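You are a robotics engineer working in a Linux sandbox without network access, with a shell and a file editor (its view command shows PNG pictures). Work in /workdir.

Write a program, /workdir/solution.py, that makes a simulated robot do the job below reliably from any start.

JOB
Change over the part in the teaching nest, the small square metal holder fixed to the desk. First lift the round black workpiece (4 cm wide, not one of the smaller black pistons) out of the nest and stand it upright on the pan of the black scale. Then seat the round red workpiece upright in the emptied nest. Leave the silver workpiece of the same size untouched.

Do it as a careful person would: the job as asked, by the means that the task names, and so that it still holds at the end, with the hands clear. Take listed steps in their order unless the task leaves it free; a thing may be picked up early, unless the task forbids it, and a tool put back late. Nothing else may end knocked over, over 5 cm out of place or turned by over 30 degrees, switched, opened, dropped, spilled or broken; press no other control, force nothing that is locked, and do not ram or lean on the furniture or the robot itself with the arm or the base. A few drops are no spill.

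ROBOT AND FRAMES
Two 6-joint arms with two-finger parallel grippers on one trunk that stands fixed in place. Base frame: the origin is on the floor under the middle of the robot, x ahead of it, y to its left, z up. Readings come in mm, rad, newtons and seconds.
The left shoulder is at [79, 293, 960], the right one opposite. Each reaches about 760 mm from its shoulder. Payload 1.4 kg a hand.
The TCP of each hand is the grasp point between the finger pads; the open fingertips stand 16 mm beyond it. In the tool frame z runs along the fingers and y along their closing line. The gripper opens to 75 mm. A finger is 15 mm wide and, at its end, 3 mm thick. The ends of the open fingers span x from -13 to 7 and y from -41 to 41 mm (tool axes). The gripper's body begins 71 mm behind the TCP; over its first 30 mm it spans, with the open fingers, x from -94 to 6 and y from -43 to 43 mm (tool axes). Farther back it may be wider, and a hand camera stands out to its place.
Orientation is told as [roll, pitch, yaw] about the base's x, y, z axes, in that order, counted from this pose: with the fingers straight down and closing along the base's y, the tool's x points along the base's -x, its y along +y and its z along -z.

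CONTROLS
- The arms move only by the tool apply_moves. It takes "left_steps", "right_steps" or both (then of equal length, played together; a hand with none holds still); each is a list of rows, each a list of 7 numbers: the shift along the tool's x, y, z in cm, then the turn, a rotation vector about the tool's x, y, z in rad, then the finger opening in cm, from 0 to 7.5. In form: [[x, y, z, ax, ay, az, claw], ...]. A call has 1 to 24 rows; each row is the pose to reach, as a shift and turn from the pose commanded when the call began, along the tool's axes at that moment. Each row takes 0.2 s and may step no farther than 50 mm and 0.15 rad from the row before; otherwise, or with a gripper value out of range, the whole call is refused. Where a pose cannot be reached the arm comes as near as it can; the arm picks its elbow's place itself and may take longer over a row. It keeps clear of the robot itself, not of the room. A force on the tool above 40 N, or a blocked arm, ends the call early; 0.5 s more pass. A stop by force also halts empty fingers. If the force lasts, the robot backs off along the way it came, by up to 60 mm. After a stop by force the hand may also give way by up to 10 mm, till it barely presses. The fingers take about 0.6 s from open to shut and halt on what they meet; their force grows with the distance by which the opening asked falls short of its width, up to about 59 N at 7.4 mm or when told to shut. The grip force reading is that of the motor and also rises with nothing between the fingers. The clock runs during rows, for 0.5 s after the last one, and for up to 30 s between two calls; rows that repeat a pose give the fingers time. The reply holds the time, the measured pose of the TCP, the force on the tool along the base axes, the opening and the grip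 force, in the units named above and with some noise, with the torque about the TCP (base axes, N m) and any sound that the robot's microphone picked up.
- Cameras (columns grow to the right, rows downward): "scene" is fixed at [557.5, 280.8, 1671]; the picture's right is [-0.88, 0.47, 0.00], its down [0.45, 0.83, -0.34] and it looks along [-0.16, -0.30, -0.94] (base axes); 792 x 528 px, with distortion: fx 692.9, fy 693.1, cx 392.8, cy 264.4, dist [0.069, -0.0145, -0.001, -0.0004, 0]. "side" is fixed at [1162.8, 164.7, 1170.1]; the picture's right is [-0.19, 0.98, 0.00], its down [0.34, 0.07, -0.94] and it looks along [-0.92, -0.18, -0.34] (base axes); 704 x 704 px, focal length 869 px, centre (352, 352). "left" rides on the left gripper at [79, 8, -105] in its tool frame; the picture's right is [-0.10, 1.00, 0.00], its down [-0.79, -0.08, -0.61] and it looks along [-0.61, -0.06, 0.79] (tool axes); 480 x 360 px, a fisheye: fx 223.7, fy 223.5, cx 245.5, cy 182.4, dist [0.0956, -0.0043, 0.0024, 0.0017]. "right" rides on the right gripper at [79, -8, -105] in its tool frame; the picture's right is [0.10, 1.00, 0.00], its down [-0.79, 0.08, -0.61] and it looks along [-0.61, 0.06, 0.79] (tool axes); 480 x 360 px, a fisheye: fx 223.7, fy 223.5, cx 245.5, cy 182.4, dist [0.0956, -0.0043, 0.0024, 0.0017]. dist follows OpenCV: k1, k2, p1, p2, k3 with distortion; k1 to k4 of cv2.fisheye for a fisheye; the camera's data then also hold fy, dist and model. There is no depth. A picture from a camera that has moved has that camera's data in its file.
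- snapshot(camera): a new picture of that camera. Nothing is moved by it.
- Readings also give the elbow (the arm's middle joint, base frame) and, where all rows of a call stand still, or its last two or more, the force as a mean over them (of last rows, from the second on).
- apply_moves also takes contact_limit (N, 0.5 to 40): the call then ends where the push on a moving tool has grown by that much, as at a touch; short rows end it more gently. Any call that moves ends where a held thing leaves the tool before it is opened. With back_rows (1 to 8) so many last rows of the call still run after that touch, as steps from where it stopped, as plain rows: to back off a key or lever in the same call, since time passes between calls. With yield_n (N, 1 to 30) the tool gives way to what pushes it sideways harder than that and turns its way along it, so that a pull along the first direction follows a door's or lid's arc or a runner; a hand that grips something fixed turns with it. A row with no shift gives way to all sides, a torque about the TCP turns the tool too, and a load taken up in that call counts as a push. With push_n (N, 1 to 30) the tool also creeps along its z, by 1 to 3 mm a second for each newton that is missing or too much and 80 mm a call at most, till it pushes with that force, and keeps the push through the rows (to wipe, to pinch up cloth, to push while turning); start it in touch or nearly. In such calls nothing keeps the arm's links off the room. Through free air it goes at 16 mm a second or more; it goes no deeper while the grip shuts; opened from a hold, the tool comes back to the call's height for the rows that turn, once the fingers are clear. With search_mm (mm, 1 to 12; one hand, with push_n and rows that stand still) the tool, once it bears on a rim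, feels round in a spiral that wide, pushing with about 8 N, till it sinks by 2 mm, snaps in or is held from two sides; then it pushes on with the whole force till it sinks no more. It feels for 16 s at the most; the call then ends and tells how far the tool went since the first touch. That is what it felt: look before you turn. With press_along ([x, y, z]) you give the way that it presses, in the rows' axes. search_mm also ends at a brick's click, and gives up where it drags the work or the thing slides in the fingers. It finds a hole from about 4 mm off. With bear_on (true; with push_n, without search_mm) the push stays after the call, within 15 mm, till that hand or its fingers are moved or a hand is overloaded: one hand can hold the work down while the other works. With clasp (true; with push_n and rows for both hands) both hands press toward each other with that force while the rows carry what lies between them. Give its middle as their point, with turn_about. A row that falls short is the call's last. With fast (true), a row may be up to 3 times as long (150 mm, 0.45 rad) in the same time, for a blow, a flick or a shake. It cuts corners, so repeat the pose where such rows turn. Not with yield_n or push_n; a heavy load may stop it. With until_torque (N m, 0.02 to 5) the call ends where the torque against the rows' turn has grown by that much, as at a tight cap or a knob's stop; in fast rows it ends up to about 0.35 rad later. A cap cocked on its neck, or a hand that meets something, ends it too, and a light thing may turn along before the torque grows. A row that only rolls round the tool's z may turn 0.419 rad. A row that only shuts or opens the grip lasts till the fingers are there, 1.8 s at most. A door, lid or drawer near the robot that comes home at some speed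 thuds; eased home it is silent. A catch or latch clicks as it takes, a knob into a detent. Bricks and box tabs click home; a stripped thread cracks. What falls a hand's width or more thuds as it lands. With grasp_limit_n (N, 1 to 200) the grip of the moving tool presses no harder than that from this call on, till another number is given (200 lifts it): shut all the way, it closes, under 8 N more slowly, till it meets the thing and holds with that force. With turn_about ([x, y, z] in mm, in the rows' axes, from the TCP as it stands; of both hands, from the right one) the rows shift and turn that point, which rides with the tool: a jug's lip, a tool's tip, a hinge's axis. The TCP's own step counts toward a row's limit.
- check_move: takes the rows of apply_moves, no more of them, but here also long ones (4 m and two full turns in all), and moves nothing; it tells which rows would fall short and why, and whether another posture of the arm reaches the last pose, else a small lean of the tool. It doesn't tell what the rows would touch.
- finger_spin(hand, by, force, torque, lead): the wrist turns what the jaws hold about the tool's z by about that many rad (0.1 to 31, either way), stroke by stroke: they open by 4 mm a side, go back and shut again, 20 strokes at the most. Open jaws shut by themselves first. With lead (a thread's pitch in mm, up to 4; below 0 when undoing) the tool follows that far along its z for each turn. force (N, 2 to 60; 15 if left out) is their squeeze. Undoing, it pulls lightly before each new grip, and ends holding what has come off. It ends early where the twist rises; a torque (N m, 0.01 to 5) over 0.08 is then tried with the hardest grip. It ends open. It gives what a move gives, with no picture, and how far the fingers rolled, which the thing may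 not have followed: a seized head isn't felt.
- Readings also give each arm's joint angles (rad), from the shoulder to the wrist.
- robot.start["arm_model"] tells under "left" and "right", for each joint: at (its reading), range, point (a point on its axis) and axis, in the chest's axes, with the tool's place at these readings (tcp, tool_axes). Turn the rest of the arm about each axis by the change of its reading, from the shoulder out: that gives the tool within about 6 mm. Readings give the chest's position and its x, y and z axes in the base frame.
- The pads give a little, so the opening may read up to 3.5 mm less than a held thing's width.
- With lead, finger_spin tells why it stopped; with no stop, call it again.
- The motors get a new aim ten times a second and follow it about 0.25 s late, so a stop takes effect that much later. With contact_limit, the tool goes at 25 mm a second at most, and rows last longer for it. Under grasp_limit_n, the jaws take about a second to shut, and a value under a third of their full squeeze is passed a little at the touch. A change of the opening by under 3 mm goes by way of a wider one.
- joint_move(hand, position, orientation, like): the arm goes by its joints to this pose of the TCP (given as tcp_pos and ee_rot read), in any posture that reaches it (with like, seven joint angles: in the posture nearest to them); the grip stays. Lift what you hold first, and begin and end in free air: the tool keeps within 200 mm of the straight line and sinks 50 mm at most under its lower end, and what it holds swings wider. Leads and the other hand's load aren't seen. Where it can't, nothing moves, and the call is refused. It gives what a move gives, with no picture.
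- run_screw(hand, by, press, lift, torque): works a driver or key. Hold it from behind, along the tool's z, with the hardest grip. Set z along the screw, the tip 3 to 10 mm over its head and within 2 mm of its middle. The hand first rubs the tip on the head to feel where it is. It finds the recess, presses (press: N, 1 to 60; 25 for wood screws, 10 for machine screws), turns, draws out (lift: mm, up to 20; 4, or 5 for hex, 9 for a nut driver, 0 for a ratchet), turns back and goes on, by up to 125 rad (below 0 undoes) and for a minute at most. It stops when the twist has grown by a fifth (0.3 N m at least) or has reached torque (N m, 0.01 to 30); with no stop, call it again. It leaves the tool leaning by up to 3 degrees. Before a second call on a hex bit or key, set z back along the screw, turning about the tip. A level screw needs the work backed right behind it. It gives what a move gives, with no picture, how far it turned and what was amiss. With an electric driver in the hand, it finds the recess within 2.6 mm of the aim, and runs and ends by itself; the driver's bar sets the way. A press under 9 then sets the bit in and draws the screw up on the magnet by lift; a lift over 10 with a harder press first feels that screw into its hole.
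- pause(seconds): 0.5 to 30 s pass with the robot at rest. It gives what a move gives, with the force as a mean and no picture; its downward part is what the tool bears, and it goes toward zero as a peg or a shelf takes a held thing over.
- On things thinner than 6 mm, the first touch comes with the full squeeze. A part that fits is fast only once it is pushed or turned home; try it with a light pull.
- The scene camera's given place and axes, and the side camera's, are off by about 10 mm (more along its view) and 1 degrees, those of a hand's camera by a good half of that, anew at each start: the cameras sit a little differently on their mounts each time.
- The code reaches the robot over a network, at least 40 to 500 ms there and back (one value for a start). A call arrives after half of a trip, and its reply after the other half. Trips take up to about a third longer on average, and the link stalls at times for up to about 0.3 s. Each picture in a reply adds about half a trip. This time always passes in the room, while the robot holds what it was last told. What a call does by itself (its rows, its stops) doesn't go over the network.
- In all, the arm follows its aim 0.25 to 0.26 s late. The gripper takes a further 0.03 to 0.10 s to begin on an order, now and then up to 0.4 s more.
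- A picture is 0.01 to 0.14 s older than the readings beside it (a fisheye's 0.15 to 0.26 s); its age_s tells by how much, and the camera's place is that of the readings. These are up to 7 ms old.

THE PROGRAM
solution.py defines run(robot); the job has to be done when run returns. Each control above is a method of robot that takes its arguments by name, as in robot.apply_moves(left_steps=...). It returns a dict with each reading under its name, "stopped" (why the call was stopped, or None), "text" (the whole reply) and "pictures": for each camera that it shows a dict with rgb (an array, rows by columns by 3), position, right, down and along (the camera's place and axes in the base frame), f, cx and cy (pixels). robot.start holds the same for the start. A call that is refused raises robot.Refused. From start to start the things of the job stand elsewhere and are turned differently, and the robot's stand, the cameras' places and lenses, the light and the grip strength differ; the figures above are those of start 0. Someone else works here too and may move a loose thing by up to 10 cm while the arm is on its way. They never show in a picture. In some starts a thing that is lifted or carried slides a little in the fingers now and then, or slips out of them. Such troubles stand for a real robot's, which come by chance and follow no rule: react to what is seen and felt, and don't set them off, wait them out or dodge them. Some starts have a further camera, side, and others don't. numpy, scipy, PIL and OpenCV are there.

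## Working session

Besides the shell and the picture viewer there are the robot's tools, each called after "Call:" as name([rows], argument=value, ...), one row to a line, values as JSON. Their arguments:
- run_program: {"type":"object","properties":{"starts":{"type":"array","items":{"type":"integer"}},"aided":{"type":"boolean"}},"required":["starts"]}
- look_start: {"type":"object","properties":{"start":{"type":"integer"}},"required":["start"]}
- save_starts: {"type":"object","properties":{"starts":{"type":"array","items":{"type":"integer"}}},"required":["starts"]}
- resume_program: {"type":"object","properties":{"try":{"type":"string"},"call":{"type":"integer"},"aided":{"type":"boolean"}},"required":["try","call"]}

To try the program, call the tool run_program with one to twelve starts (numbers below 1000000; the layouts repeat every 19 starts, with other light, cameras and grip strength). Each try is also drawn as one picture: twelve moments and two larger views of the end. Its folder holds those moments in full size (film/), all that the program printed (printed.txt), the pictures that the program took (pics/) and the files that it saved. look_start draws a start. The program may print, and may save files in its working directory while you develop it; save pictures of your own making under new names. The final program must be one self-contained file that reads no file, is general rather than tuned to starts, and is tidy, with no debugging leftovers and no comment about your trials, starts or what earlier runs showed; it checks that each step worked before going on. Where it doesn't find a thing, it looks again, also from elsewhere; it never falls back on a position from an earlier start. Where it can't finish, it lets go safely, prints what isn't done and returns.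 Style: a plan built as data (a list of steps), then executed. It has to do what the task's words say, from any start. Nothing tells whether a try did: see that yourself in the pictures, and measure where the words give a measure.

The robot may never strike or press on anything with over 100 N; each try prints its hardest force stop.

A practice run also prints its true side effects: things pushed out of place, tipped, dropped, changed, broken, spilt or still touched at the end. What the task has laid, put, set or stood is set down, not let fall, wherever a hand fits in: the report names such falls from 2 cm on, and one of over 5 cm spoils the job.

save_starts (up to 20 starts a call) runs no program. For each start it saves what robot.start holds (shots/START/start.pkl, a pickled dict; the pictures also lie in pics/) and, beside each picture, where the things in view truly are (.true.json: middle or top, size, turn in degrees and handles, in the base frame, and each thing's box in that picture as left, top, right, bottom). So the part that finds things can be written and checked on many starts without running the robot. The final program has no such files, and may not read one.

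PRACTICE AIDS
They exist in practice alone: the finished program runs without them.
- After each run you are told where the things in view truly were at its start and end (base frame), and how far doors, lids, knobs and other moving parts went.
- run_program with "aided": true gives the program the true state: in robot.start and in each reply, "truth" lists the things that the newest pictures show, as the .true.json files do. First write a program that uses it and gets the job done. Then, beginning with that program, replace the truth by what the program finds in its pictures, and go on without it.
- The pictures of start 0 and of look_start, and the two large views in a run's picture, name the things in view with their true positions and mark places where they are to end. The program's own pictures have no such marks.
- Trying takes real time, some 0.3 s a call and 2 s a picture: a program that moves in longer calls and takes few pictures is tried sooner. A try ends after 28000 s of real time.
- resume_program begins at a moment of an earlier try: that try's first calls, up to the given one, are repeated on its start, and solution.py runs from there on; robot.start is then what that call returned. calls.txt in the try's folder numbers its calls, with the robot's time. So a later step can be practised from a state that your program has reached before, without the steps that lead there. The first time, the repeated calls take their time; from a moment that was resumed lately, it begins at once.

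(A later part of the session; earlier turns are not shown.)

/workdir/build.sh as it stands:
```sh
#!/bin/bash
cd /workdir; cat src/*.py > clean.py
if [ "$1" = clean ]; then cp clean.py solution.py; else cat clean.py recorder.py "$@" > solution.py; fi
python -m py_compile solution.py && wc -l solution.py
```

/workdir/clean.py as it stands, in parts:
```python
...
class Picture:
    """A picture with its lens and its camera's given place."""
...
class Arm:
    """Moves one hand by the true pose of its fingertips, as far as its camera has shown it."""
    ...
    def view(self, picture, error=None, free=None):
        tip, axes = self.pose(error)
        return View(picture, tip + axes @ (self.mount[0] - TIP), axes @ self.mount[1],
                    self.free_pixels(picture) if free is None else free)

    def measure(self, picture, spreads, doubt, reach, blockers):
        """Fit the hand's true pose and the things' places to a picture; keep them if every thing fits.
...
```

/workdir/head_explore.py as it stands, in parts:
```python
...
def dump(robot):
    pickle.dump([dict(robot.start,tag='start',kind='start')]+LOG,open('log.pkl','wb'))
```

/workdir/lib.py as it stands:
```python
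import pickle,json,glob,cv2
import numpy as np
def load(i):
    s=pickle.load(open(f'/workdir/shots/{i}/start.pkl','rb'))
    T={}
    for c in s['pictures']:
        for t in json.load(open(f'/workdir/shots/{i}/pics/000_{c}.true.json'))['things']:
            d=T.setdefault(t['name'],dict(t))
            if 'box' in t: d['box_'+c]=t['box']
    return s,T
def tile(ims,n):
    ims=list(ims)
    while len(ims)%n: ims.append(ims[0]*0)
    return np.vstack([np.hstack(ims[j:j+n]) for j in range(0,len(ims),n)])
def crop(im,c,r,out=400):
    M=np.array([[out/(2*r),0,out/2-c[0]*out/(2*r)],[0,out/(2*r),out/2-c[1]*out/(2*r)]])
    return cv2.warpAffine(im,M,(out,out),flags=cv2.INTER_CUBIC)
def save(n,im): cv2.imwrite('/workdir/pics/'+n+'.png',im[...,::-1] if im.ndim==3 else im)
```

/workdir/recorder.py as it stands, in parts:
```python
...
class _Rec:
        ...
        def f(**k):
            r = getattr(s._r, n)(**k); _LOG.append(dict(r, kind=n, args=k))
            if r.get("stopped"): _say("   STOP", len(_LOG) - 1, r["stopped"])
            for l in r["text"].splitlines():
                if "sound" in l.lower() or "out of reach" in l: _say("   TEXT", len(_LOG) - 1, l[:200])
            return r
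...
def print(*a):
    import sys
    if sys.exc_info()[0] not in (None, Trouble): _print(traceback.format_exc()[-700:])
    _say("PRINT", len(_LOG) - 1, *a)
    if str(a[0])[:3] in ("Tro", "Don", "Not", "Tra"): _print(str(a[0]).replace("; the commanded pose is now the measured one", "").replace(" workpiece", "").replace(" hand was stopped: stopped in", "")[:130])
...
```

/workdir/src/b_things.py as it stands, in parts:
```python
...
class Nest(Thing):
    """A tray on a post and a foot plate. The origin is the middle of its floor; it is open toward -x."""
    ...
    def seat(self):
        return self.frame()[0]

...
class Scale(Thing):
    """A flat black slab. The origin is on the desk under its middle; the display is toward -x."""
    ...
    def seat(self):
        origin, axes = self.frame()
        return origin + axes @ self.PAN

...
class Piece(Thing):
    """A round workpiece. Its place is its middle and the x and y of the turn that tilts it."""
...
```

```bash
cd /workdir && grep -v "^\s*$" runs/019_start8/log.txt | cut -c1-200 | awk '{n=$1; if(n=="PRINT")n=$2; if (n+0>=238 && n+0<=356) print}'; head -12 runs/019_start8/log.txt | cut -c1-200; python - <<'E'
import pickle,numpy as np
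L=pickle.load(open('/workdir/runs/019_start8/log.pkl','rb'))
for i,e in enumerate(L):
    if e.get('truth') and (i==0 or i>280):
        print(i,[(t['name'][:5],t.get('centre') or t.get('top')) for t in e['truth'] if t['name'] in('red workpiece','teaching nest on the desk')])
E
```

```text
PRINT 240 red workpiece [(array([422., 134., 762.]), 0.32)]
PRINT 241 yaw off 0.0 40.0
241 glide [370.7  72.2 854.5] miss [-1.  -4.1  0.4]
243 measure right ['red w'] True [98.] err [-14.9  -6.9  -5.6] [-2.   2.7 -0.3] tip [369.7  68.2 856.5] [49.3 39.5] [array([419.4, 141.3])]
244 glide [400.2 118.2 812.5] miss [ 0.4 -3.1  2.1]
246 measure right ['red w'] True [97.] err [-14.9  -6.9  -8.3] [-1.9  2.9 -0.4] tip [400.6 115.  812.2] [49.9 39.5] [array([417.3, 138.7])]
247 glide [414.7 135.7 786.5] miss [-0.8 -4.5  1.3]
249 measure right ['red w'] True [96.] err [-14.9  -6.9  -9.2] [-1.8  2.9 -0.5] tip [413.9 131.3 787. ] [49.9 39.9] [array([416.7, 138.2])]
250 steer True 7 miss [-0.3  0.1 -1. ] lead [-2.  -1.9 -5.7]
258 measure right ['red w'] True [96.] err [-14.9  -6.9 -10.1] [-1.6  3.4 -0.6] tip [416.3 138.1 762.4] [50.3 39.1] [array([417. , 137.7])]
259 steer True 7 miss [-0.6  0.7  1.5] lead [1.5 3.  8. ]
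267 measure right ['red w'] True [96.] err [-14.9  -6.9 -10.8] [-1.6  3.6 -0.6] tip [416.3 138.3 765.3] [50.3 39.6] [array([417.4, 137.5])]
270 glide [406.3 126.3 844.5] miss [ -1.9  -3.6 -13.2]
272 load (0.97+0.97j) [ 8.8  0.2 18.5] [ 0.1 39.7] gap 38.0
273 glide [516.  -40.3 845.6] miss [ -6.    0.6 -10.4]
275 load (0.72+0.73j) [ 8.6  0.3 19.1] [-0.  40.1] gap 38.0
275 measure right ['nest'] True [55.] err [ -3.3  -0.9 -18.7] [-4.   0.4  0.4] tip [522.1 -32.6 827.5] [30.9 41.4] [array([570. ,  -9.4])]
276 glide [565.5 -10.1 836.9] miss [-1.1 -2.   2.2]
278 load (0.71+0.72j) [ 8.9  0.2 18.1] [ 0.  39.2] gap 38.0
278 measure right ['nest'] True [49.] err [ -5.6  -1.3 -19.2] [-3.8 -0.4 -0.6] tip [562.4 -12.4 838.9] [30.3 41. ] [array([570. ,  -9.4])]
279 steer True 3 miss [0.5 0.8 1.2] lead [ 2.5  2.  -1.3]
283 load (0.76+0.76j) [ 8.8  0.2 18.7] [-0.2 39.5] gap 38.0
283 measure right ['nest'] True [42.] err [ -4.8  -0.8 -18.2] [-4.1 -0.2 -0.7] tip [568.   -8.2 824.4] [30.1 40.4] [array([570. ,  -9.4])]
284 steer True 4 miss [-0.3 -0.   0.6] lead [-0.3  0.6 -6. ]
289 load (0.95+0.95j) [ 8.2  0.3 19.6] [-0.4 38.6] gap 38.7
289 measure right ['nest'] True [42.] err [ -3.3   0.4 -17.4] [-4.3  0.2 -1. ] tip [567.9  -8.7 810.1] [30.  38.5] [array([570. ,  -9.4])]
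290 steer True 1 miss [0.  1.2 0. ] lead [-0.3 -0.  -5.5]
291 touch None 4 miss [ 1.6  1.8 -2.4] [-1.3 -0.3 -0.2]
296 load (0.92+0.92j) [ 8.   0.5 20.2] [-0.2 38.1] gap 38.7
296 measure right ['nest'] True [45.] err [ -3.7   1.6 -15.6] [-4.1  1.2 -1.2] tip [569.3  -7.6 803.6] [29.7 37.6] [array([570. ,  -9.4])]
PRINT 296 down [ 0.6  3.1 -0.8]
297 steer True 4 miss [0.6 0.5 2.2] lead [ 2.6  1.2 12.1]
302 load (0.85+0.85j) [ 8.7  0.2 18.9] [ 0.  39.4] gap 38.7
302 measure right ['nest'] True [44.] err [ -4.6   1.6 -19.9] [-4.3  0.4 -1.2] tip [565.1 -10.4 821.3] [29.8 38.9] [array([570. ,  -9.4])]
303 steer True 6 miss [0.7 0.2 1.4] lead [-0.5 -1.1 -6. ]
310 load (0.94+0.94j) [ 8.4  0.3 19.4] [-0.1 38.8] gap 38.7
310 measure right ['nest'] True [41.] err [ -4.3   2.3 -17.5] [-4.5  0.6 -1.3] tip [567.5  -9.  812.5] [29.9 38.9] [array([570. ,  -9.4])]
311 steer True 2 miss [ 0.1  0.5 -0.2] lead [ 0.8 -0.8 -2.5]
313 touch None 5 miss [ 1.6  0.7 -1.2] [-1.1 -2.3 -0.5  0.2]
319 load (0.89+0.89j) [ 8.   0.5 20.2] [-0.4 37.9] gap 38.7
319 measure right ['nest'] True [46.] err [ -4.5   3.1 -15.7] [-4.1  1.3 -1.2] tip [569.8  -8.9 804.2] [29.3 38.3] [array([570. ,  -9.4])]
PRINT 319 down [ 1.1  1.8 -0.3]
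322 glide [563.  -13.  842.2] miss [ -2.7  -0.5 -12.8]
324 measure right ['red w', 'nest'] False [43. 46.] err [ -4.5   3.1 -15.7] [-4.1  1.3 -1.2] tip [560.6 -13.8 829.7] [29.5 37.2] [array([571.1,  -7.5]), array([570. ,  -9.4])]
326 measure right ['red w', 'nest'] False [30. 54.] err [ -4.5   3.1 -15.7] [-4.1  1.3 -1.2] tip [560.7 -13.8 829.9] [29.5 37.2] [array([571.1,  -7.5]), array([570. ,  -9.4])]
327 glide [554.2 -17.4 867. ] miss [ -2.7  -1.7 -12.6]
PRINT 330 red workpiece [(array([559., -16., 800.]), 0.23)]
PRINT 330 left [-10.8  -6.2   0. ]
PRINT 330 Trouble in 'check the red workpiece in the nest': the red workpiece doesn't stand right on the nest
PRINT 332 red workpiece [(array([560., -17., 800.]), 0.45), (array([559., -15., 808.]), 0.15), (array([556., -13., 808.]), 0.13), (array([559., -13., 808.]), 0.09), (array([557., -17., 808.]), 0.08), 
PRINT 333 yaw off -1.0 46.0
333 glide [489.2 -55.  890.5] miss [-2.8 -2.2  0.9]
335 measure right ['red w', 'nest'] True [86. 57.] err [-20.5 -14.5  -6. ] [-2.9  2.8 -1.1] tip [470.3 -75.2 901. ] [26.7 44. ] [array([559.8, -17.5]), array([564., -15.])]
336 glide [533.3 -31.6 848.5] miss [-0.4 -3.5  1.2]
338 measure right ['red w', 'nest'] True [93. 48.] err [-15.3 -10.  -12.2] [-2.7  2.3 -0.9] tip [538.1 -30.5 843.8] [27.2 46.3] [array([559.8, -17.5]), array([564.5, -15.7])]
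339 glide [556.3 -19.4 822.5] miss [-1.2 -1.9  2.8]
341 measure right ['red w', 'nest'] True [90. 48.] err [-13.5  -7.9 -12.1] [-4.3  4.8 -0.2] tip [556.4 -18.5 825.2] [28.3 43.8] [array([559.8, -17.5]), array([564.5, -15.4])]
342 steer True 10 miss [-0.1  0.1  1.1] lead [0.  2.3 8.5]
353 measure right ['red w', 'nest'] False [49. 50.] err [-13.5  -7.9 -12.1] [-4.3  4.8 -0.2] tip [559.6 -17.3 801.5] [28.  45.6] [array([559.8, -17.5]), array([564.5, -15.4])]
355 measure right ['red w', 'nest'] False [48. 51.] err [-13.5  -7.9 -12.1] [-4.3  4.8 -0.2] tip [559.6 -17.3 801.5] [28.  45.6] [array([559.8, -17.5]), array([564.5, -15.4])]
PRINT 355 Trouble in 'pick up the red workpiece': the red workpiece isn't where it was
PRINT 6 black workpiece [(array([571.,  -9., 799.]), 0.35)]
7 glide [ 400. -300.  880.] miss [-2.1 -2.4  1.9]
12 mount right [  87.1  -12.8 -116. ] 0.65
13 glide [ 440. -380.  880.] miss [-0.3  2.1  2.5]
18 mount right [  87.5  -11.9 -115.7] 0.96
PRINT 19 yaw off -2.0 40.0
19 glide [499.9 -46.7 890.5] miss [-2.3 -2.8  1.3]
21 measure right ['black', 'nest'] True [74. 62.] err [-16.8  -8.4  -3.6] [-2.2  2.6 -0.6] tip [479.9 -57.8 888.1] [29.7 37.2] [array([570.6,  -9.2]), array([571.3,  -8.7])]
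22 glide [544.1 -23.3 848.5] miss [ 0.1 -2.2  5.4]
24 measure right ['black', 'nest'] True [74. 59.] err [-14.5  -6.5  -6.3] [-2.3  2.7 -0.7] tip [546.4 -23.4 851.2] [28.3 40.1] [array([570.6,  -9.2]), array([571. ,  -8.9])]
25 glide [567.  -11.1 822.5] miss [-0.3 -0.5  4.7]
27 measure right ['black', 'nest'] True [73. 58.] err [-15.2  -6.5  -6.4] [-2.5  2.9 -0.7] tip [566.  -11.9 827.1] [28.4 40. ] [array([570.6,  -9.2]), array([570.2,  -9.4])]
0 [('red w', [436.0, 129.0, 762.0]), ('teach', [585.0, -15.0, 788.0])]
281 [('red w', [572.0, -20.0, 832.0]), ('teach', [585.0, -15.0, 788.0])]
282 [('red w', [572.0, -20.0, 832.0]), ('teach', [585.0, -15.0, 788.0])]
283 [('red w', [572.0, -20.0, 832.0]), ('teach', [585.0, -15.0, 788.0])]
284 [('red w', [572.0, -20.0, 828.0]), ('teach', [585.0, -15.0, 788.0])]
285 [('red w', [573.0, -19.0, 828.0]), ('teach', [585.0, -15.0, 788.0])]
286 [('red w', [572.0, -21.0, 823.0]), ('teach', [585.0, -15.0, 788.0])]
287 [('red w', [571.0, -21.0, 818.0]), ('teach', [585.0, -15.0, 788.0])]
288 [('red w', [571.0, -21.0, 818.0]), ('teach', [585.0, -15.0, 788.0])]
289 [('red w', [571.0, -21.0, 818.0]), ('teach', [585.0, -15.0, 788.0])]
290 [('red w', [570.0, -22.0, 815.0]), ('teach', [585.0, -15.0, 788.0])]
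291 [('red w', [569.0, -22.0, 811.0]), ('teach', [585.0, -15.0, 788.0])]
292 [('red w', [570.0, -22.0, 810.0]), ('teach', [585.0, -15.0, 788.0])]
293 [('red w', [570.0, -21.0, 810.0]), ('teach', [585.0, -15.0, 788.0])]
294 [('red w', [572.0, -20.0, 810.0]), ('teach', [585.0, -15.0, 788.0])]
295 [('red w', [572.0, -20.0, 810.0]), ('teach', [585.0, -15.0, 788.0])]
296 [('red w', [572.0, -20.0, 810.0]), ('teach', [585.0, -15.0, 788.0])]
297 [('red w', [572.0, -20.0, 810.0]), ('teach', [585.0, -15.0, 788.0])]
298 [('red w', [563.0, -25.0, 815.0]), ('teach', [585.0, -15.0, 788.0])]
299 [('red w', [563.0, -25.0, 821.0]), ('teach', [585.0, -15.0, 788.0])]
300 [('red w', [568.0, -22.0, 830.0]), ('teach', [585.0, -15.0, 788.0])]
301 [('red w', [568.0, -22.0, 830.0]), ('teach', [585.0, -15.0, 788.0])]
302 [('red w', [568.0, -22.0, 830.0]), ('teach', [585.0, -15.0, 788.0])]
303 [('red w', [569.0, -22.0, 830.0]), ('teach', [585.0, -15.0, 788.0])]
304 [('red w', [571.0, -21.0, 830.0]), ('teach', [585.0, -15.0, 788.0])]
305 [('red w', [570.0, -21.0, 829.0]), ('teach', [585.0, -15.0, 788.0])]
306 [('red w', [571.0, -21.0, 828.0]), ('teach', [585.0, -15.0, 788.0])]
307 [('red w', [571.0, -21.0, 825.0]), ('teach', [585.0, -15.0, 788.0])]
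308 [('red w', [570.0, -21.0, 820.0]), ('teach', [585.0, -15.0, 788.0])]
309 [('red w', [570.0, -21.0, 820.0]), ('teach', [585.0, -15.0, 788.0])]
310 [('red w', [570.0, -21.0, 820.0]), ('teach', [585.0, -15.0, 788.0])]
311 [('red w', [568.0, -23.0, 814.0]), ('teach', [585.0, -15.0, 788.0])]
312 [('red w', [571.0, -22.0, 814.0]), ('teach', [585.0, -15.0, 788.0])]
313 [('red w', [571.0, -22.0, 814.0]), ('teach', [585.0, -15.0, 788.0])]
314 [('red w', [571.0, -21.0, 813.0]), ('teach', [585.0, -15.0, 788.0])]
315 [('red w', [571.0, -22.0, 811.0]), ('teach', [585.0, -15.0, 788.0])]
316 [('red w', [572.0, -22.0, 810.0]), ('teach', [585.0, -15.0, 788.0])]
317 [('red w', [573.0, -21.0, 810.0]), ('teach', [585.0, -15.0, 788.0])]
318 [('red w', [573.0, -21.0, 810.0]), ('teach', [585.0, -15.0, 788.0])]
319 [('red w', [573.0, -21.0, 810.0]), ('teach', [585.0, -15.0, 788.0])]
320 [('red w', [573.0, -22.0, 806.0]), ('teach', [585.0, -15.0, 788.0])]
321 [('red w', [573.0, -22.0, 806.0]), ('teach', [585.0, -15.0, 788.0])]
322 [('red w', [573.0, -22.0, 806.0]), ('teach', [585.0, -15.0, 788.0])]
323 [('red w', [573.0, -22.0, 806.0]), ('teach', [585.0, -15.0, 788.0])]
324 [('red w', [573.0, -22.0, 806.0]), ('teach', [585.0, -15.0, 788.0])]
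325 [('red w', [573.0, -22.0, 806.0]), ('teach', [585.0, -15.0, 788.0])]
326 [('red w', [573.0, -22.0, 806.0]), ('teach', [585.0, -15.0, 788.0])]
327 [('red w', [573.0, -22.0, 806.0]), ('teach', [585.0, -15.0, 788.0])]
328 [('red w', [573.0, -22.0, 806.0]), ('teach', [585.0, -15.0, 788.0])]
329 [('red w', [573.0, -22.0, 806.0]), ('teach', [585.0, -15.0, 788.0])]
330 [('red w', [573.0, -22.0, 806.0]), ('teach', [585.0, -15.0, 788.0])]
331 [('red w', [573.0, -22.0, 806.0]), ('teach', [585.0, -15.0, 788.0])]
332 [('red w', [573.0, -22.0, 806.0]), ('teach', [585.0, -15.0, 788.0])]
333 [('red w', [573.0, -22.0, 806.0]), ('teach', [585.0, -15.0, 788.0])]
334 [('red w', [573.0, -22.0, 806.0]), ('teach', [585.0, -15.0, 788.0])]
335 [('red w', [573.0, -22.0, 806.0]), ('teach', [585.0, -15.0, 788.0])]
336 [('red w', [573.0, -22.0, 806.0]), ('teach', [585.0, -15.0, 788.0])]
337 [('red w', [573.0, -22.0, 806.0]), ('teach', [585.0, -15.0, 788.0])]
338 [('red w', [573.0, -22.0, 806.0]), ('teach', [585.0, -15.0, 788.0])]
339 [('red w', [573.0, -22.0, 806.0]), ('teach', [585.0, -15.0, 788.0])]
340 [('red w', [573.0, -22.0, 806.0]), ('teach', [585.0, -15.0, 788.0])]
341 [('red w', [573.0, -22.0, 806.0]), ('teach', [585.0, -15.0, 788.0])]
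342 [('red w', [573.0, -22.0, 806.0]), ('teach', [585.0, -15.0, 788.0])]
343 [('red w', [573.0, -22.0, 806.0]), ('teach', [585.0, -15.0, 788.0])]
344 [('red w', [573.0, -22.0, 806.0]), ('teach', [585.0, -15.0, 788.0])]
345 [('red w', [573.0, -22.0, 806.0]), ('teach', [585.0, -15.0, 788.0])]
346 [('red w', [573.0, -22.0, 806.0]), ('teach', [585.0, -15.0, 788.0])]
347 [('red w', [573.0, -22.0, 806.0]), ('teach', [585.0, -15.0, 788.0])]
348 [('red w', [573.0, -22.0, 806.0]), ('teach', [585.0, -15.0, 788.0])]
349 [('red w', [573.0, -22.0, 806.0]), ('teach', [585.0, -15.0, 788.0])]
350 [('red w', [573.0, -22.0, 806.0]), ('teach', [585.0, -15.0, 788.0])]
351 [('red w', [573.0, -22.0, 806.0]), ('teach', [585.0, -15.0, 788.0])]
352 [('red w', [573.0, -22.0, 806.0]), ('teach', [585.0, -15.0, 788.0])]
353 [('red w', [573.0, -22.0, 806.0]), ('teach', [585.0, -15.0, 788.0])]
354 [('red w', [573.0, -22.0, 806.0]), ('teach', [585.0, -15.0, 788.0])]
355 [('red w', [573.0, -22.0, 806.0]), ('teach', [585.0, -15.0, 788.0])]
356 [('red w', [573.0, -22.0, 806.0]), ('teach', [585.0, -15.0, 788.0])]
357 [('red w', [573.0, -22.0, 806.0]), ('teach', [585.0, -15.0, 788.0])]
358 [('red w', [573.0, -22.0, 806.0]), ('teach', [585.0, -15.0, 788.0])]
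359 [('red w', [573.0, -22.0, 806.0]), ('teach', [585.0, -15.0, 788.0])]
360 [('red w', [573.0, -22.0, 806.0]), ('teach', [585.0, -15.0, 788.0])]
361 [('red w', [573.0, -22.0, 806.0]), ('teach', [585.0, -15.0, 788.0])]
362 [('red w', [573.0, -22.0, 806.0]), ('teach', [585.0, -15.0, 788.0])]
363 [('red w', [573.0, -22.0, 806.0]), ('teach', [585.0, -15.0, 788.0])]
364 [('red w', [573.0, -22.0, 806.0]), ('teach', [585.0, -15.0, 788.0])]
365 [('red w', [573.0, -22.0, 806.0]), ('teach', [585.0, -15.0, 788.0])]
366 [('red w', [573.0, -22.0, 806.0]), ('teach', [585.0, -15.0, 788.0])]
367 [('red w', [573.0, -22.0, 806.0]), ('teach', [585.0, -15.0, 788.0])]
368 [('red w', [573.0, -22.0, 806.0]), ('teach', [585.0, -15.0, 788.0])]
369 [('red w', [573.0, -22.0, 806.0]), ('teach', [585.0, -15.0, 788.0])]
370 [('red w', [573.0, -22.0, 806.0]), ('teach', [585.0, -15.0, 788.0])]
371 [('red w', [573.0, -22.0, 806.0]), ('teach', [585.0, -15.0, 788.0])]
372 [('red w', [573.0, -22.0, 806.0]), ('teach', [585.0, -15.0, 788.0])]
373 [('red w', [573.0, -22.0, 806.0]), ('teach', [585.0, -15.0, 788.0])]
374 [('red w', [573.0, -22.0, 806.0]), ('teach', [585.0, -15.0, 788.0])]
375 [('red w', [573.0, -22.0, 806.0]), ('teach', [585.0, -15.0, 788.0])]
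376 [('red w', [573.0, -22.0, 806.0]), ('teach', [585.0, -15.0, 788.0])]
377 [('red w', [573.0, -22.0, 806.0]), ('teach', [585.0, -15.0, 788.0])]
378 [('red w', [573.0, -22.0, 806.0]), ('teach', [585.0, -15.0, 788.0])]
379 [('red w', [573.0, -22.0, 806.0]), ('teach', [585.0, -15.0, 788.0])]
380 [('red w', [573.0, -22.0, 806.0]), ('teach', [585.0, -15.0, 788.0])]
381 [('red w', [573.0, -22.0, 806.0]), ('teach', [585.0, -15.0, 788.0])]
382 [('red w', [573.0, -22.0, 806.0]), ('teach', [585.0, -15.0, 788.0])]
383 [('red w', [573.0, -22.0, 806.0]), ('teach', [585.0, -15.0, 788.0])]
384 [('red w', [563.0, -28.0, 835.0]), ('teach', [585.0, -15.0, 788.0])]
385 [('red w', [563.0, -28.0, 835.0]), ('teach', [585.0, -15.0, 788.0])]
386 [('red w', [563.0, -28.0, 835.0]), ('teach', [585.0, -15.0, 788.0])]
387 [('red w', [515.0, -49.0, 842.0]), ('teach', [585.0, -15.0, 788.0])]
388 [('red w', [515.0, -50.0, 842.0]), ('teach', [585.0, -15.0, 788.0])]
389 [('red w', [515.0, -50.0, 842.0]), ('teach', [585.0, -15.0, 788.0])]
390 [('red w', [575.0, -17.0, 843.0]), ('teach', [585.0, -15.0, 788.0])]
391 [('red w', [575.0, -17.0, 843.0]), ('teach', [585.0, -15.0, 788.0])]
392 [('red w', [575.0, -17.0, 843.0]), ('teach', [585.0, -15.0, 788.0])]
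393 [('red w', [577.0, -16.0, 830.0]), ('teach', [585.0, -15.0, 788.0])]
394 [('red w', [578.0, -15.0, 824.0]), ('teach', [585.0, -15.0, 788.0])]
395 [('red w', [583.0, -12.0, 827.0]), ('teach', [585.0, -15.0, 788.0])]
396 [('red w', [580.0, -12.0, 825.0]), ('teach', [585.0, -15.0, 788.0])]
397 [('red w', [578.0, -13.0, 821.0]), ('teach', [585.0, -15.0, 788.0])]
398 [('red w', [578.0, -13.0, 821.0]), ('teach', [585.0, -15.0, 788.0])]
399 [('red w', [577.0, -14.0, 820.0]), ('teach', [585.0, -15.0, 788.0])]
400 [('red w', [577.0, -14.0, 820.0]), ('teach', [585.0, -15.0, 788.0])]
401 [('red w', [577.0, -13.0, 821.0]), ('teach', [585.0, -15.0, 788.0])]
402 [('red w', [577.0, -13.0, 821.0]), ('teach', [585.0, -15.0, 788.0])]
403 [('red w', [577.0, -13.0, 821.0]), ('teach', [585.0, -15.0, 788.0])]
404 [('red w', [577.0, -13.0, 821.0]), ('teach', [585.0, -15.0, 788.0])]
405 [('red w', [582.0, -10.0, 824.0]), ('teach', [585.0, -15.0, 788.0])]
406 [('red w', [581.0, -9.0, 824.0]), ('teach', [585.0, -15.0, 788.0])]
407 [('red w', [580.0, -10.0, 821.0]), ('teach', [585.0, -15.0, 788.0])]
408 [('red w', [580.0, -10.0, 817.0]), ('teach', [585.0, -15.0, 788.0])]
409 [('red w', [578.0, -11.0, 812.0]), ('teach', [585.0, -15.0, 788.0])]
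410 [('red w', [578.0, -11.0, 811.0]), ('teach', [585.0, -15.0, 788.0])]
411 [('red w', [578.0, -11.0, 811.0]), ('teach', [585.0, -15.0, 788.0])]
412 [('red w', [578.0, -11.0, 811.0]), ('teach', [585.0, -15.0, 788.0])]
413 [('red w', [579.0, -11.0, 810.0]), ('teach', [585.0, -15.0, 788.0])]
414 [('red w', [579.0, -12.0, 806.0]), ('teach', [585.0, -15.0, 788.0])]
415 [('red w', [581.0, -12.0, 808.0]), ('teach', [585.0, -15.0, 788.0])]
416 [('red w', [582.0, -12.0, 808.0]), ('teach', [585.0, -15.0, 788.0])]
417 [('red w', [583.0, -12.0, 808.0]), ('teach', [585.0, -15.0, 788.0])]
418 [('red w', [583.0, -12.0, 808.0]), ('teach', [585.0, -15.0, 788.0])]
419 [('red w', [584.0, -12.0, 808.0]), ('teach', [585.0, -15.0, 788.0])]
420 [('red w', [584.0, -12.0, 808.0]), ('teach', [585.0, -15.0, 788.0])]
421 [('red w', [584.0, -12.0, 808.0]), ('teach', [585.0, -15.0, 788.0])]
422 [('red w', [585.0, -12.0, 800.0]), ('teach', [585.0, -15.0, 788.0])]
423 [('red w', [585.0, -12.0, 800.0]), ('teach', [585.0, -15.0, 788.0])]
424 [('red w', [585.0, -12.0, 800.0]), ('teach', [585.0, -15.0, 788.0])]
425 [('red w', [585.0, -12.0, 800.0]), ('teach', [585.0, -15.0, 788.0])]
426 [('red w', [585.0, -12.0, 800.0]), ('teach', [585.0, -15.0, 788.0])]
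427 [('red w', [585.0, -12.0, 800.0]), ('teach', [585.0, -15.0, 788.0])]
428 [('red w', [585.0, -12.0, 800.0]), ('teach', [585.0, -15.0, 788.0])]
429 [('red w', [585.0, -12.0, 800.0]), ('teach', [585.0, -15.0, 788.0])]
430 [('red w', [585.0, -12.0, 800.0]), ('teach', [585.0, -15.0, 788.0])]
431 [('red w', [585.0, -12.0, 800.0]), ('teach', [585.0, -15.0, 788.0])]
432 [('red w', [585.0, -12.0, 800.0]), ('teach', [585.0, -15.0, 788.0])]
433 [('red w', [585.0, -12.0, 800.0]), ('teach', [585.0, -15.0, 788.0])]
434 [('red w', [585.0, -12.0, 800.0]), ('teach', [585.0, -15.0, 788.0])]
435 [('red w', [585.0, -12.0, 800.0]), ('teach', [585.0, -15.0, 788.0])]
436 [('red w', [585.0, -12.0, 800.0]), ('teach', [585.0, -15.0, 788.0])]
437 [('red w', [585.0, -12.0, 800.0]), ('teach', [585.0, -15.0, 788.0])]
438 [('red w', [585.0, -12.0, 800.0]), ('teach', [585.0, -15.0, 788.0])]
439 [('red w', [585.0, -12.0, 800.0]), ('teach', [585.0, -15.0, 788.0])]
440 [('red w', [585.0, -12.0, 800.0]), ('teach', [585.0, -15.0, 788.0])]
441 [('red w', [585.0, -12.0, 800.0]), ('teach', [585.0, -15.0, 788.0])]
442 [('red w', [585.0, -12.0, 800.0]), ('teach', [585.0, -15.0, 788.0])]
443 [('red w', [585.0, -12.0, 800.0]), ('teach', [585.0, -15.0, 788.0])]
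444 [('red w', [585.0, -12.0, 800.0]), ('teach', [585.0, -15.0, 788.0])]
445 [('red w', [585.0, -12.0, 800.0]), ('teach', [585.0, -15.0, 788.0])]
446 [('red w', [585.0, -12.0, 800.0]), ('teach', [585.0, -15.0, 788.0])]
447 [('red w', [585.0, -12.0, 800.0]), ('teach', [585.0, -15.0, 788.0])]
448 [('red w', [585.0, -12.0, 800.0]), ('teach', [585.0, -15.0, 788.0])]
449 [('red w', [585.0, -12.0, 800.0]), ('teach', [585.0, -15.0, 788.0])]
450 [('red w', [585.0, -12.0, 800.0]), ('teach', [585.0, -15.0, 788.0])]
451 [('red w', [586.0, -11.0, 801.0]), ('teach', [585.0, -15.0, 788.0])]
452 [('red w', [575.0, -18.0, 828.0]), ('teach', [585.0, -15.0, 788.0])]
453 [('red w', [575.0, -18.0, 828.0]), ('teach', [585.0, -15.0, 788.0])]
454 [('red w', [575.0, -18.0, 828.0]), ('teach', [585.0, -15.0, 788.0])]
455 [('red w', [526.0, -46.0, 834.0]), ('teach', [585.0, -15.0, 788.0])]
456 [('red w', [526.0, -46.0, 834.0]), ('teach', [585.0, -15.0, 788.0])]
457 [('red w', [526.0, -46.0, 834.0]), ('teach', [585.0, -15.0, 788.0])]
458 [('red w', [584.0, -17.0, 836.0]), ('teach', [585.0, -15.0, 788.0])]
459 [('red w', [584.0, -17.0, 836.0]), ('teach', [585.0, -15.0, 788.0])]
460 [('red w', [584.0, -17.0, 836.0]), ('teach', [585.0, -15.0, 788.0])]
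461 [('red w', [584.0, -16.0, 826.0]), ('teach', [585.0, -15.0, 788.0])]
462 [('red w', [584.0, -15.0, 825.0]), ('teach', [585.0, -15.0, 788.0])]
463 [('red w', [582.0, -15.0, 819.0]), ('teach', [585.0, -15.0, 788.0])]
464 [('red w', [582.0, -15.0, 819.0]), ('teach', [585.0, -15.0, 788.0])]
465 [('red w', [582.0, -15.0, 819.0]), ('teach', [585.0, -15.0, 788.0])]
466 [('red w', [582.0, -15.0, 811.0]), ('teach', [585.0, -15.0, 788.0])]
467 [('red w', [581.0, -16.0, 803.0]), ('teach', [585.0, -15.0, 788.0])]
468 [('red w', [584.0, -14.0, 803.0]), ('teach', [585.0, -15.0, 788.0])]
469 [('red w', [584.0, -14.0, 803.0]), ('teach', [585.0, -15.0, 788.0])]
470 [('red w', [584.0, -14.0, 803.0]), ('teach', [585.0, -15.0, 788.0])]
471 [('red w', [585.0, -13.0, 803.0]), ('teach', [585.0, -15.0, 788.0])]
472 [('red w', [586.0, -13.0, 802.0]), ('teach', [585.0, -15.0, 788.0])]
473 [('red w', [587.0, -12.0, 801.0]), ('teach', [585.0, -15.0, 788.0])]
474 [('red w', [587.0, -12.0, 801.0]), ('teach', [585.0, -15.0, 788.0])]
475 [('red w', [587.0, -12.0, 801.0]), ('teach', [585.0, -15.0, 788.0])]
476 [('red w', [587.0, -12.0, 801.0]), ('teach', [585.0, -15.0, 788.0])]
477 [('red w', [587.0, -12.0, 800.0]), ('teach', [585.0, -15.0, 788.0])]
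478 [('red w', [587.0, -12.0, 800.0]), ('teach', [585.0, -15.0, 788.0])]
479 [('red w', [587.0, -12.0, 800.0]), ('teach', [585.0, -15.0, 788.0])]
480 [('red w', [587.0, -12.0, 800.0]), ('teach', [585.0, -15.0, 788.0])]
481 [('red w', [587.0, -12.0, 800.0]), ('teach', [585.0, -15.0, 788.0])]
482 [('red w', [587.0, -12.0, 800.0]), ('teach', [585.0, -15.0, 788.0])]
483 [('red w', [587.0, -12.0, 800.0]), ('teach', [585.0, -15.0, 788.0])]
484 [('red w', [587.0, -12.0, 800.0]), ('teach', [585.0, -15.0, 788.0])]
485 [('red w', [587.0, -12.0, 800.0]), ('teach', [585.0, -15.0, 788.0])]
486 [('red w', [587.0, -12.0, 800.0]), ('teach', [585.0, -15.0, 788.0])]
```

```bash
cd /workdir && cat dev.py | head -60; ./build.sh; R=110 python v.py 019_start8 275 278 283 457 460 465
```

```text
from lib import *
import glob as _g
exec(compile(''.join(open(f).read() for f in sorted(_g.glob('/workdir/src/*.py'))),'/workdir/clean.py','exec'))
open('/workdir/clean.py','w').write(''.join(open(f).read() for f in sorted(_g.glob('/workdir/src/*.py'))))
np.set_printoptions(precision=2,suppress=True,linewidth=190)
def show(pic,edges,c,r,o=500,flip=True):
    im=crop(np.uint8(np.clip(pic.rgb/220,0,1)**.7*255),c,r,o).copy()
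    for px,_,_,vis in edges.chains:
        for p in px[np.broadcast_to(vis,len(px))]: cv2.circle(im,tuple(np.int32(((p-c)*o/2/r+o/2)*8)),8,(0,255,0),-1,cv2.LINE_AA,3)
    return im[::-1,::-1].copy() if flip else im
1232 solution.py
```

View /workdir/pics/a.png

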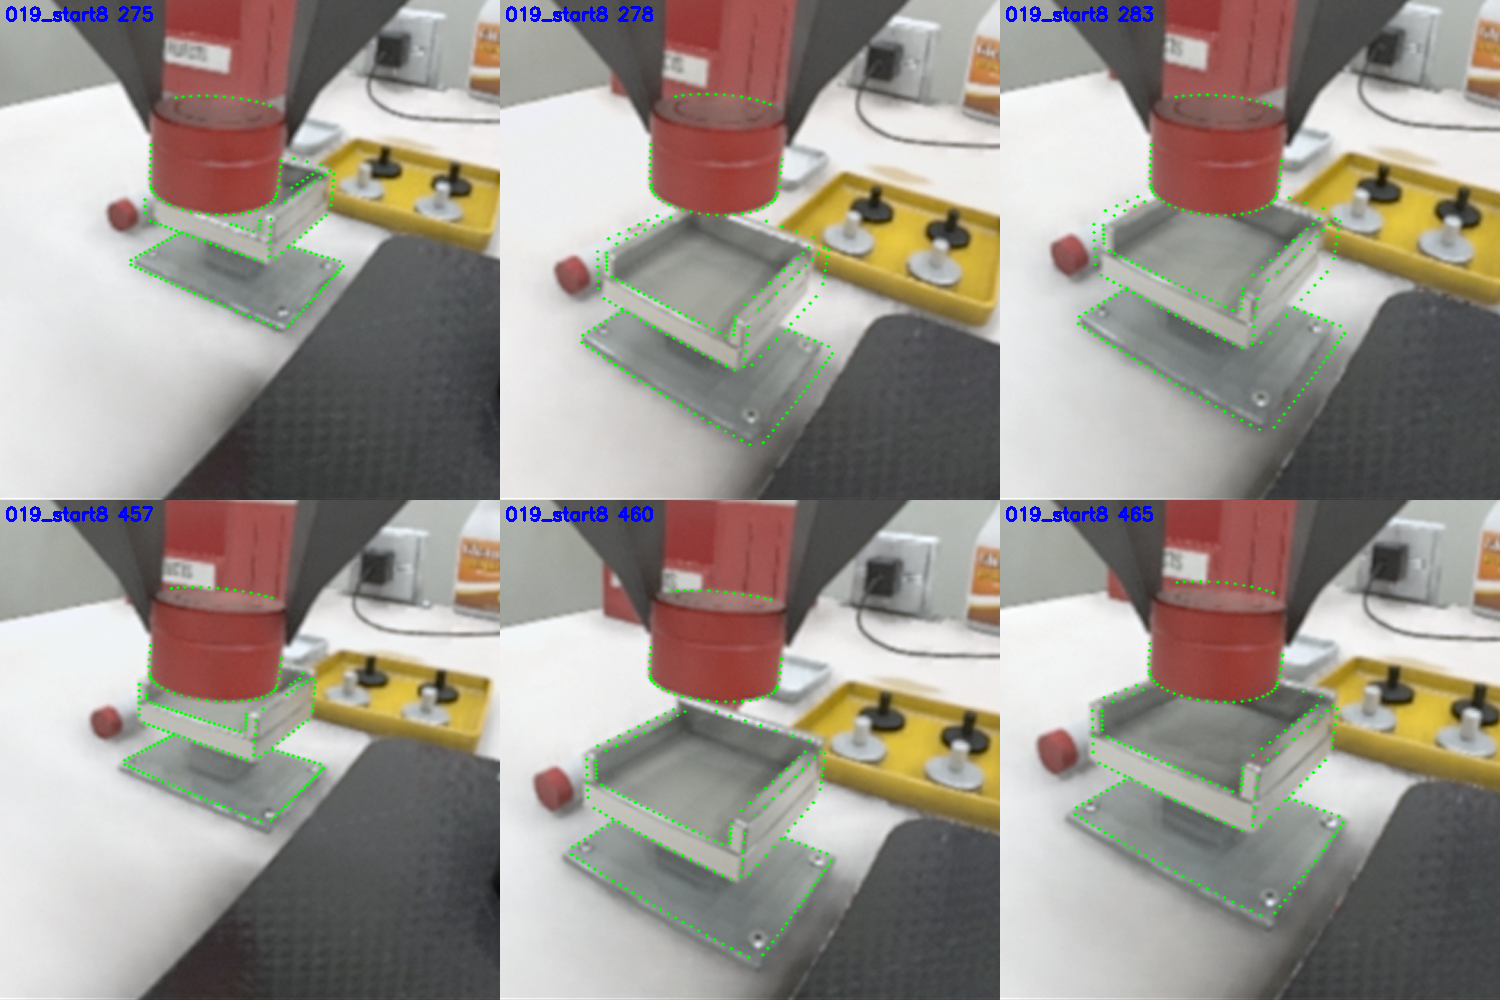

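```bash
cd /workdir && nproc && cat > t_depth.py <<'E'
from dev import *
import sys,time
def setup(L,i):
    class R: start=L[0]
    e=L[i];f=e['fit'];pic=Picture(e['pictures'][f['side']])
    a=Arm(R,f['side']);a.reading=[x for x in L[:i] if 'left_tcp_pos' in x][-1];a.error=f['error'].copy();a.mount=f['mount']
    th={t.name:t for t in(Nest(),Scale(),Piece('black',22.5),Piece('red',25.))}
    if f['load']: a.load=th[f['load']+' workpiece'];a.hold=f['hold']
    for n,p in f['places'].items(): th[n].place=p.copy()
    return a,pic,th
if __name__=='__main__':
    L=pickle.load(open('runs/019_start8/log.pkl','rb'))
    for i in (275,278,283,289):
        a,pic,th=setup(L,i);n=th['nest'];e0=a.error.copy()
        s=n.seat()-a.view(pic).eye;s/=np.linalg.norm(s)
        for d in (0,-5,-10,-15,-20,-25):
            a.error=e0+np.r_[d*s,0,0,0];t=time.time()
            ok=a.measure(pic,{n:[0,0,0]},(3,0.03),7,[n])
            print(i,d,ok,np.round(a.scores,2),np.round((a.error-e0)[:3]@s,1),a.error[:3],np.degrees(a.error[3:]),round(time.time()-t,2))
E
python t_depth.py
```

```text
2
275 0 True [0.55] 0.0 [ -3.24  -0.97 -18.78] [-4.06  0.4   0.42] 0.16
275 -5 True [0.56] -0.6 [ -3.7   -1.2  -18.48] [-4.02  0.41  0.46] 0.16
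275 -10 True [0.55] -1.2 [ -4.24  -1.42 -18.15] [-3.93  0.41  0.52] 0.16
275 -15 True [0.54] -2.5 [ -5.37  -1.84 -17.6 ] [-3.75  0.35  0.66] 0.15
275 -20 True [0.52] -19.0 [-18.26  -6.92  -7.25] [-2.93  2.17 -0.73] 0.15
275 -25 True [0.52] -20.7 [-19.3   -7.66  -5.94] [-3.02  2.48 -1.04] 0.16
278 0 True [0.49] -0.3 [ -5.7   -1.69 -19.12] [-4.02 -0.51 -0.66] 0.16
278 -5 True [0.49] -0.8 [ -6.06  -1.94 -18.88] [-4.01 -0.61 -0.68] 0.16
278 -10 True [0.51] -13.8 [-17.48  -4.48 -11.74] [-0.25 -2.45 -1.05] 0.16
278 -15 True [0.52] -15.1 [-18.56  -4.98 -11.16] [-0.04 -2.69 -1.03] 0.16
278 -20 True [0.55] -17.2 [-15.8   -7.13  -5.58] [-2.54  2.77 -0.91] 0.16
278 -25 True [0.51] -26.1 [-19.84 -15.62  -1.67] [-3.66  1.83  0.16] 0.17
283 0 True [0.42] 0.9 [ -4.21  -0.22 -18.61] [-4.35 -0.06 -0.92] 0.18
283 -5 True [0.44] -10.5 [-13.84  -3.12 -12.5 ] [-2.4  -2.8  -2.18] 0.16
283 -10 True [0.45] -15.6 [-18.03  -4.64  -9.79] [-0.11 -2.99 -1.4 ] 0.16
283 -15 True [0.54] -16.8 [-15.76  -6.32  -5.77] [-2.09  2.99 -0.71] 0.16
283 -20 True [0.54] -17.0 [-15.94  -6.39  -5.62] [-2.07  2.98 -0.72] 0.16
283 -25 True [0.47] -25.0 [-19.02 -14.51  -2.  ] [-3.81  2.24 -0.15] 0.16
289 0 True [0.42] 0.2 [ -3.11   0.51 -17.45] [-4.4   0.37 -1.07] 0.16
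289 -5 False [0.39] -5.0 [ -6.96  -2.08 -15.15] [-4.33  0.24 -0.99] 0.17
289 -10 True [0.41] -11.0 [-11.76  -4.19 -12.04] [-1.43 -2.3  -1.4 ] 0.16
289 -15 True [0.52] -18.2 [-15.73  -6.87  -5.63] [-2.48  2.93 -0.79] 0.16
289 -20 True [0.52] -18.4 [-15.86  -6.93  -5.53] [-2.46  2.93 -0.8 ] 0.17
289 -25 True [0.48] -26.9 [-19.93 -14.76  -1.88] [-3.66  2.06 -0.03] 0.16
```

```bash
cd /workdir && cat > mk_nest.py <<'E'
# collect put-looks on the nest
import pickle,glob,numpy as np
out=[]
for d in sorted(glob.glob('runs/01[2-9]_*')):
    try: L=pickle.load(open(d+'/log.pkl','rb'))
    except Exception: continue
    idx=[i for i,e in enumerate(L) if 'fit' in e and list(e['fit']['places'])==['nest']]
    if not idx: continue
    # last sequence
    seq=[idx[-1]]
    fits=[i for i,e in enumerate(L) if 'fit' in e]
    k=fits.index(idx[-1])
    while fits[k-1] in idx: k-=1;seq.insert(0,fits[k])
    prior=L[fits[k-1]]['fit']['error']
    st={k:v for k,v in L[0].items() if k!='pictures'}
    looks=[]
    for i in seq[:5]:
        rd={k:v for k,v in [x for x in L[:i] if 'left_tcp_pos' in x][-1].items() if k!='pictures'}
        looks.append((i,rd,L[i]['fit'],L[i]['pictures'][L[i]['fit']['side']]))
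    bp=[L[i]['fit'] for i in fits if 'nest' in L[i]['fit']['places'] and 'black workpiece' in L[i]['fit']['places']]
    out.append(dict(run=d[5:],start=st,looks=looks,prior=prior))
    f=looks[-1][2]
    same=bp[-1]['side']==f['side']
    np.set_printoptions(precision=1,suppress=True,linewidth=200)
    dd=f['error']-prior
    print(d[5:],f['side'][0],'same' if same else 'diff','vs prior',dd[:3],np.degrees(dd[3:]),'first',(looks[0][2]['error']-f['error'])[:3], 'vs pick' if same else '',(bp[-1]['error']-f['error'])[:3] if same else '')
pickle.dump(out,open('nestlooks.pkl','wb'))
E
python mk_nest.py
```

```text
012_start2 l diff vs prior [-22.7  10.   -5.2] [ 2.5  1.  -1.5] first [-1.3  0.3  3.1]  
013_start0 l diff vs prior [ 3.6 11.7 -1.6] [-0.6  0.4 -0.2] first [-2.3  2.3  1.7]  
013_start10 l diff vs prior [ 5.2 17.3 -2. ] [-1.4  0.8 -1.8] first [-2.5  2.7  2.1]  
013_start15 l diff vs prior [-27.3  10.2  -1.9] [-0.4 -0.5 -0.2] first [10.6  1.3  1. ]  
013_start16 r same vs prior [-0.2  0.2  0.6] [-0.7 -0.  -0.2] first [-1.3 -1.5 -0.4] vs pick [ 0.2 -0.2  0.4]
013_start5 l same vs prior [-1.2  0.3 -4.8] [ 0.8 -0.2  1.3] first [2.4 3.3 2.3] vs pick [ 1.2 -0.3  1. ]
013_start7 l same vs prior [ 0.8 -0.1 -1.5] [0.7 0.8 0.1] first [ 5.4  0.1 -0.3] vs pick [-0.8  0.1  0.4]
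014_start1 l same vs prior [-0.8 -3.  -1.6] [ 0.4 -0.1  1. ] first [-1.1  1.8  0.5] vs pick [0.8 3.  0.2]
014_start11 l same vs prior [-0.8 -0.9 -2.8] [ 0.1 -0.1 -0. ] first [-0.   2.5  0.5] vs pick [0.8 0.9 0.6]
014_start12 l diff vs prior [-14.1  -0.4  -1.8] [-1.2  0.3 -1.5] first [-2.6 -0.7  1.8]  
014_start13 r same vs prior [-1.9  3.  -1.6] [ 0.1 -0.6  0.3] first [-1.5  0.9  0.4] vs pick [ 1.9 -3.  -0.4]
014_start14 l diff vs prior [-7.1 10.2 -1.6] [-0.8  0.5 -0.2] first [-3.4 -2.   2.4]  
014_start17 l diff vs prior [  2.1 -17.3  -1.1] [ 0.5 -0.2  0.7] first [-1.2  3.1  1.6]  
014_start18 r same vs prior [ 0.3 -0.5  1.3] [-0.7 -0.2  0.4] first [-3.4 -0.5  1.8] vs pick [-0.3  0.5 -0.2]
014_start3 l same vs prior [ 0.2 -0.  -2.7] [0.9 0.  1.8] first [-0.9  2.2  2. ] vs pick [-0.2  0.   0.7]
014_start4 l diff vs prior [-17.  -15.9  -1. ] [-1.6 -0.2 -1.7] first [-1.3 -0.   1.2]  
014_start6 l same vs prior [ 0.6  0.9 -2. ] [-0.7 -0.1 -0.6] first [-2.3  0.2  1.9] vs pick [-0.6 -0.9  0.6]
014_start8 r same vs prior [ 0.1 -1.3  3. ] [-1.1 -0.8  0.1] first [-3.2 -1.6  1.5] vs pick [-0.1  1.3 -0.6]
014_start9 r same vs prior [ 1.2 -1.8  1.1] [-0.7 -0.3  0.4] first [-3.3 -0.   1.3] vs pick [-1.2  1.8  0.2]
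016_start100 l same vs prior [-1.1 -3.6 -0.1] [-0.9 -0.5  0.4] first [ 1.1  1.8 -0.5] vs pick [ 1.1  3.6 -0.1]
016_start102 l same vs prior [-0.5  0.1 -1.6] [0.3 0.5 0.6] first [ 0.1 -1.6  2.1] vs pick [ 0.5 -0.1  0.5]
016_start103 l diff vs prior [ 2.9  8.7 -2.9] [-0.7  1.  -0.5] first [-0.6 -6.9  0.4]  
016_start107 l diff vs prior [-1.3  1.9 -2.2] [-0.5  0.4  0.1] first [-1.   2.6  1.4]  
016_start108 r same vs prior [-0.5  1.6 -1.2] [-0.4 -0.8  0.5] first [-3.   1.8  1.3] vs pick [ 0.5 -1.6  0.4]
016_start110 l same vs prior [ 0.4  1.1 -1.9] [-0.5 -0.1  0. ] first [-2.5 -2.   1.7] vs pick [-0.4 -1.1 -0.3]
016_start111 r same vs prior [-0.5 -0.4  0.5] [-0.5 -0.6 -0.1] first [-0.6 -0.8  0.5] vs pick [ 0.5  0.4 -0.4]
016_start112 l diff vs prior [-1.2 -1.6 -1.3] [ 0.2 -0.   0.8] first [-1.2  4.3  2.3]  
016_start113 r same vs prior [ 0.2 -3.1  2.1] [-0.  -1.   0.8] first [-1.6  0.9 -1.1] vs pick [-0.2  3.1 -0.6]
016_start114 l same vs prior [ 0.1  0.2 -0.5] [ 0.2 -0.1  0.8] first [-3.1 -1.1  1.1] vs pick [-0.1 -0.2 -0.2]
016_start117 l same vs prior [-0.  -2.6 -2.9] [-1.1  0.3  0. ] first [-0.   1.9  1.3] vs pick [0.  2.6 0.8]
016_start119 l diff vs prior [-14.2  -0.   -4.6] [-1.8 -0.6 -0.8] first [3.  2.4 2.1]  
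017_start1 l same vs prior [ 1.2 -1.6 -1.3] [1.3 0.2 0.9] first [0. 0. 0.] vs pick [-1.2  1.6 -0.1]
017_start14 l diff vs prior [ 3.   2.2 -0.7] [-0.2 -0.2 -0.1] first [-2.9 -2.2  1.1]  
017_start3 l same vs prior [-0.7 -1.4 -0.3] [-0.1 -0.1  0.2] first [ 1.3  0.2 -1.2] vs pick [ 0.4 -0.1  0.2]
017_start6 l same vs prior [-0.8 -2.4 -0.3] [ 0.2 -0.   0.2] first [-2.2 -1.9  0.7] vs pick [-0.1 -0.9 -0. ]
018_start8 r same vs prior [ 0.9 -2.3  4.4] [-0.9 -0.9  0.1] first [-2.1  1.2 -1.5] vs pick [-0.9  2.3 -0.2]
019_start11 l same vs prior [ 1.5 -0.9 -2.7] [-0.2  0.4  0. ] first [0.2 2.9 0.3] vs pick [-1.5  0.9  1.5]
019_start2 l diff vs prior [-22.6   9.1  -2.5] [ 0.4 -0.5  0.8] first [0.3 0.1 1.5]  
019_start8 r same vs prior [-1.2 -3.7  2.1] [-0.7 -0.7  1. ] first [-1.3 -0.8 -1.3] vs pick [ 1.4 -0.6  0.7]
```

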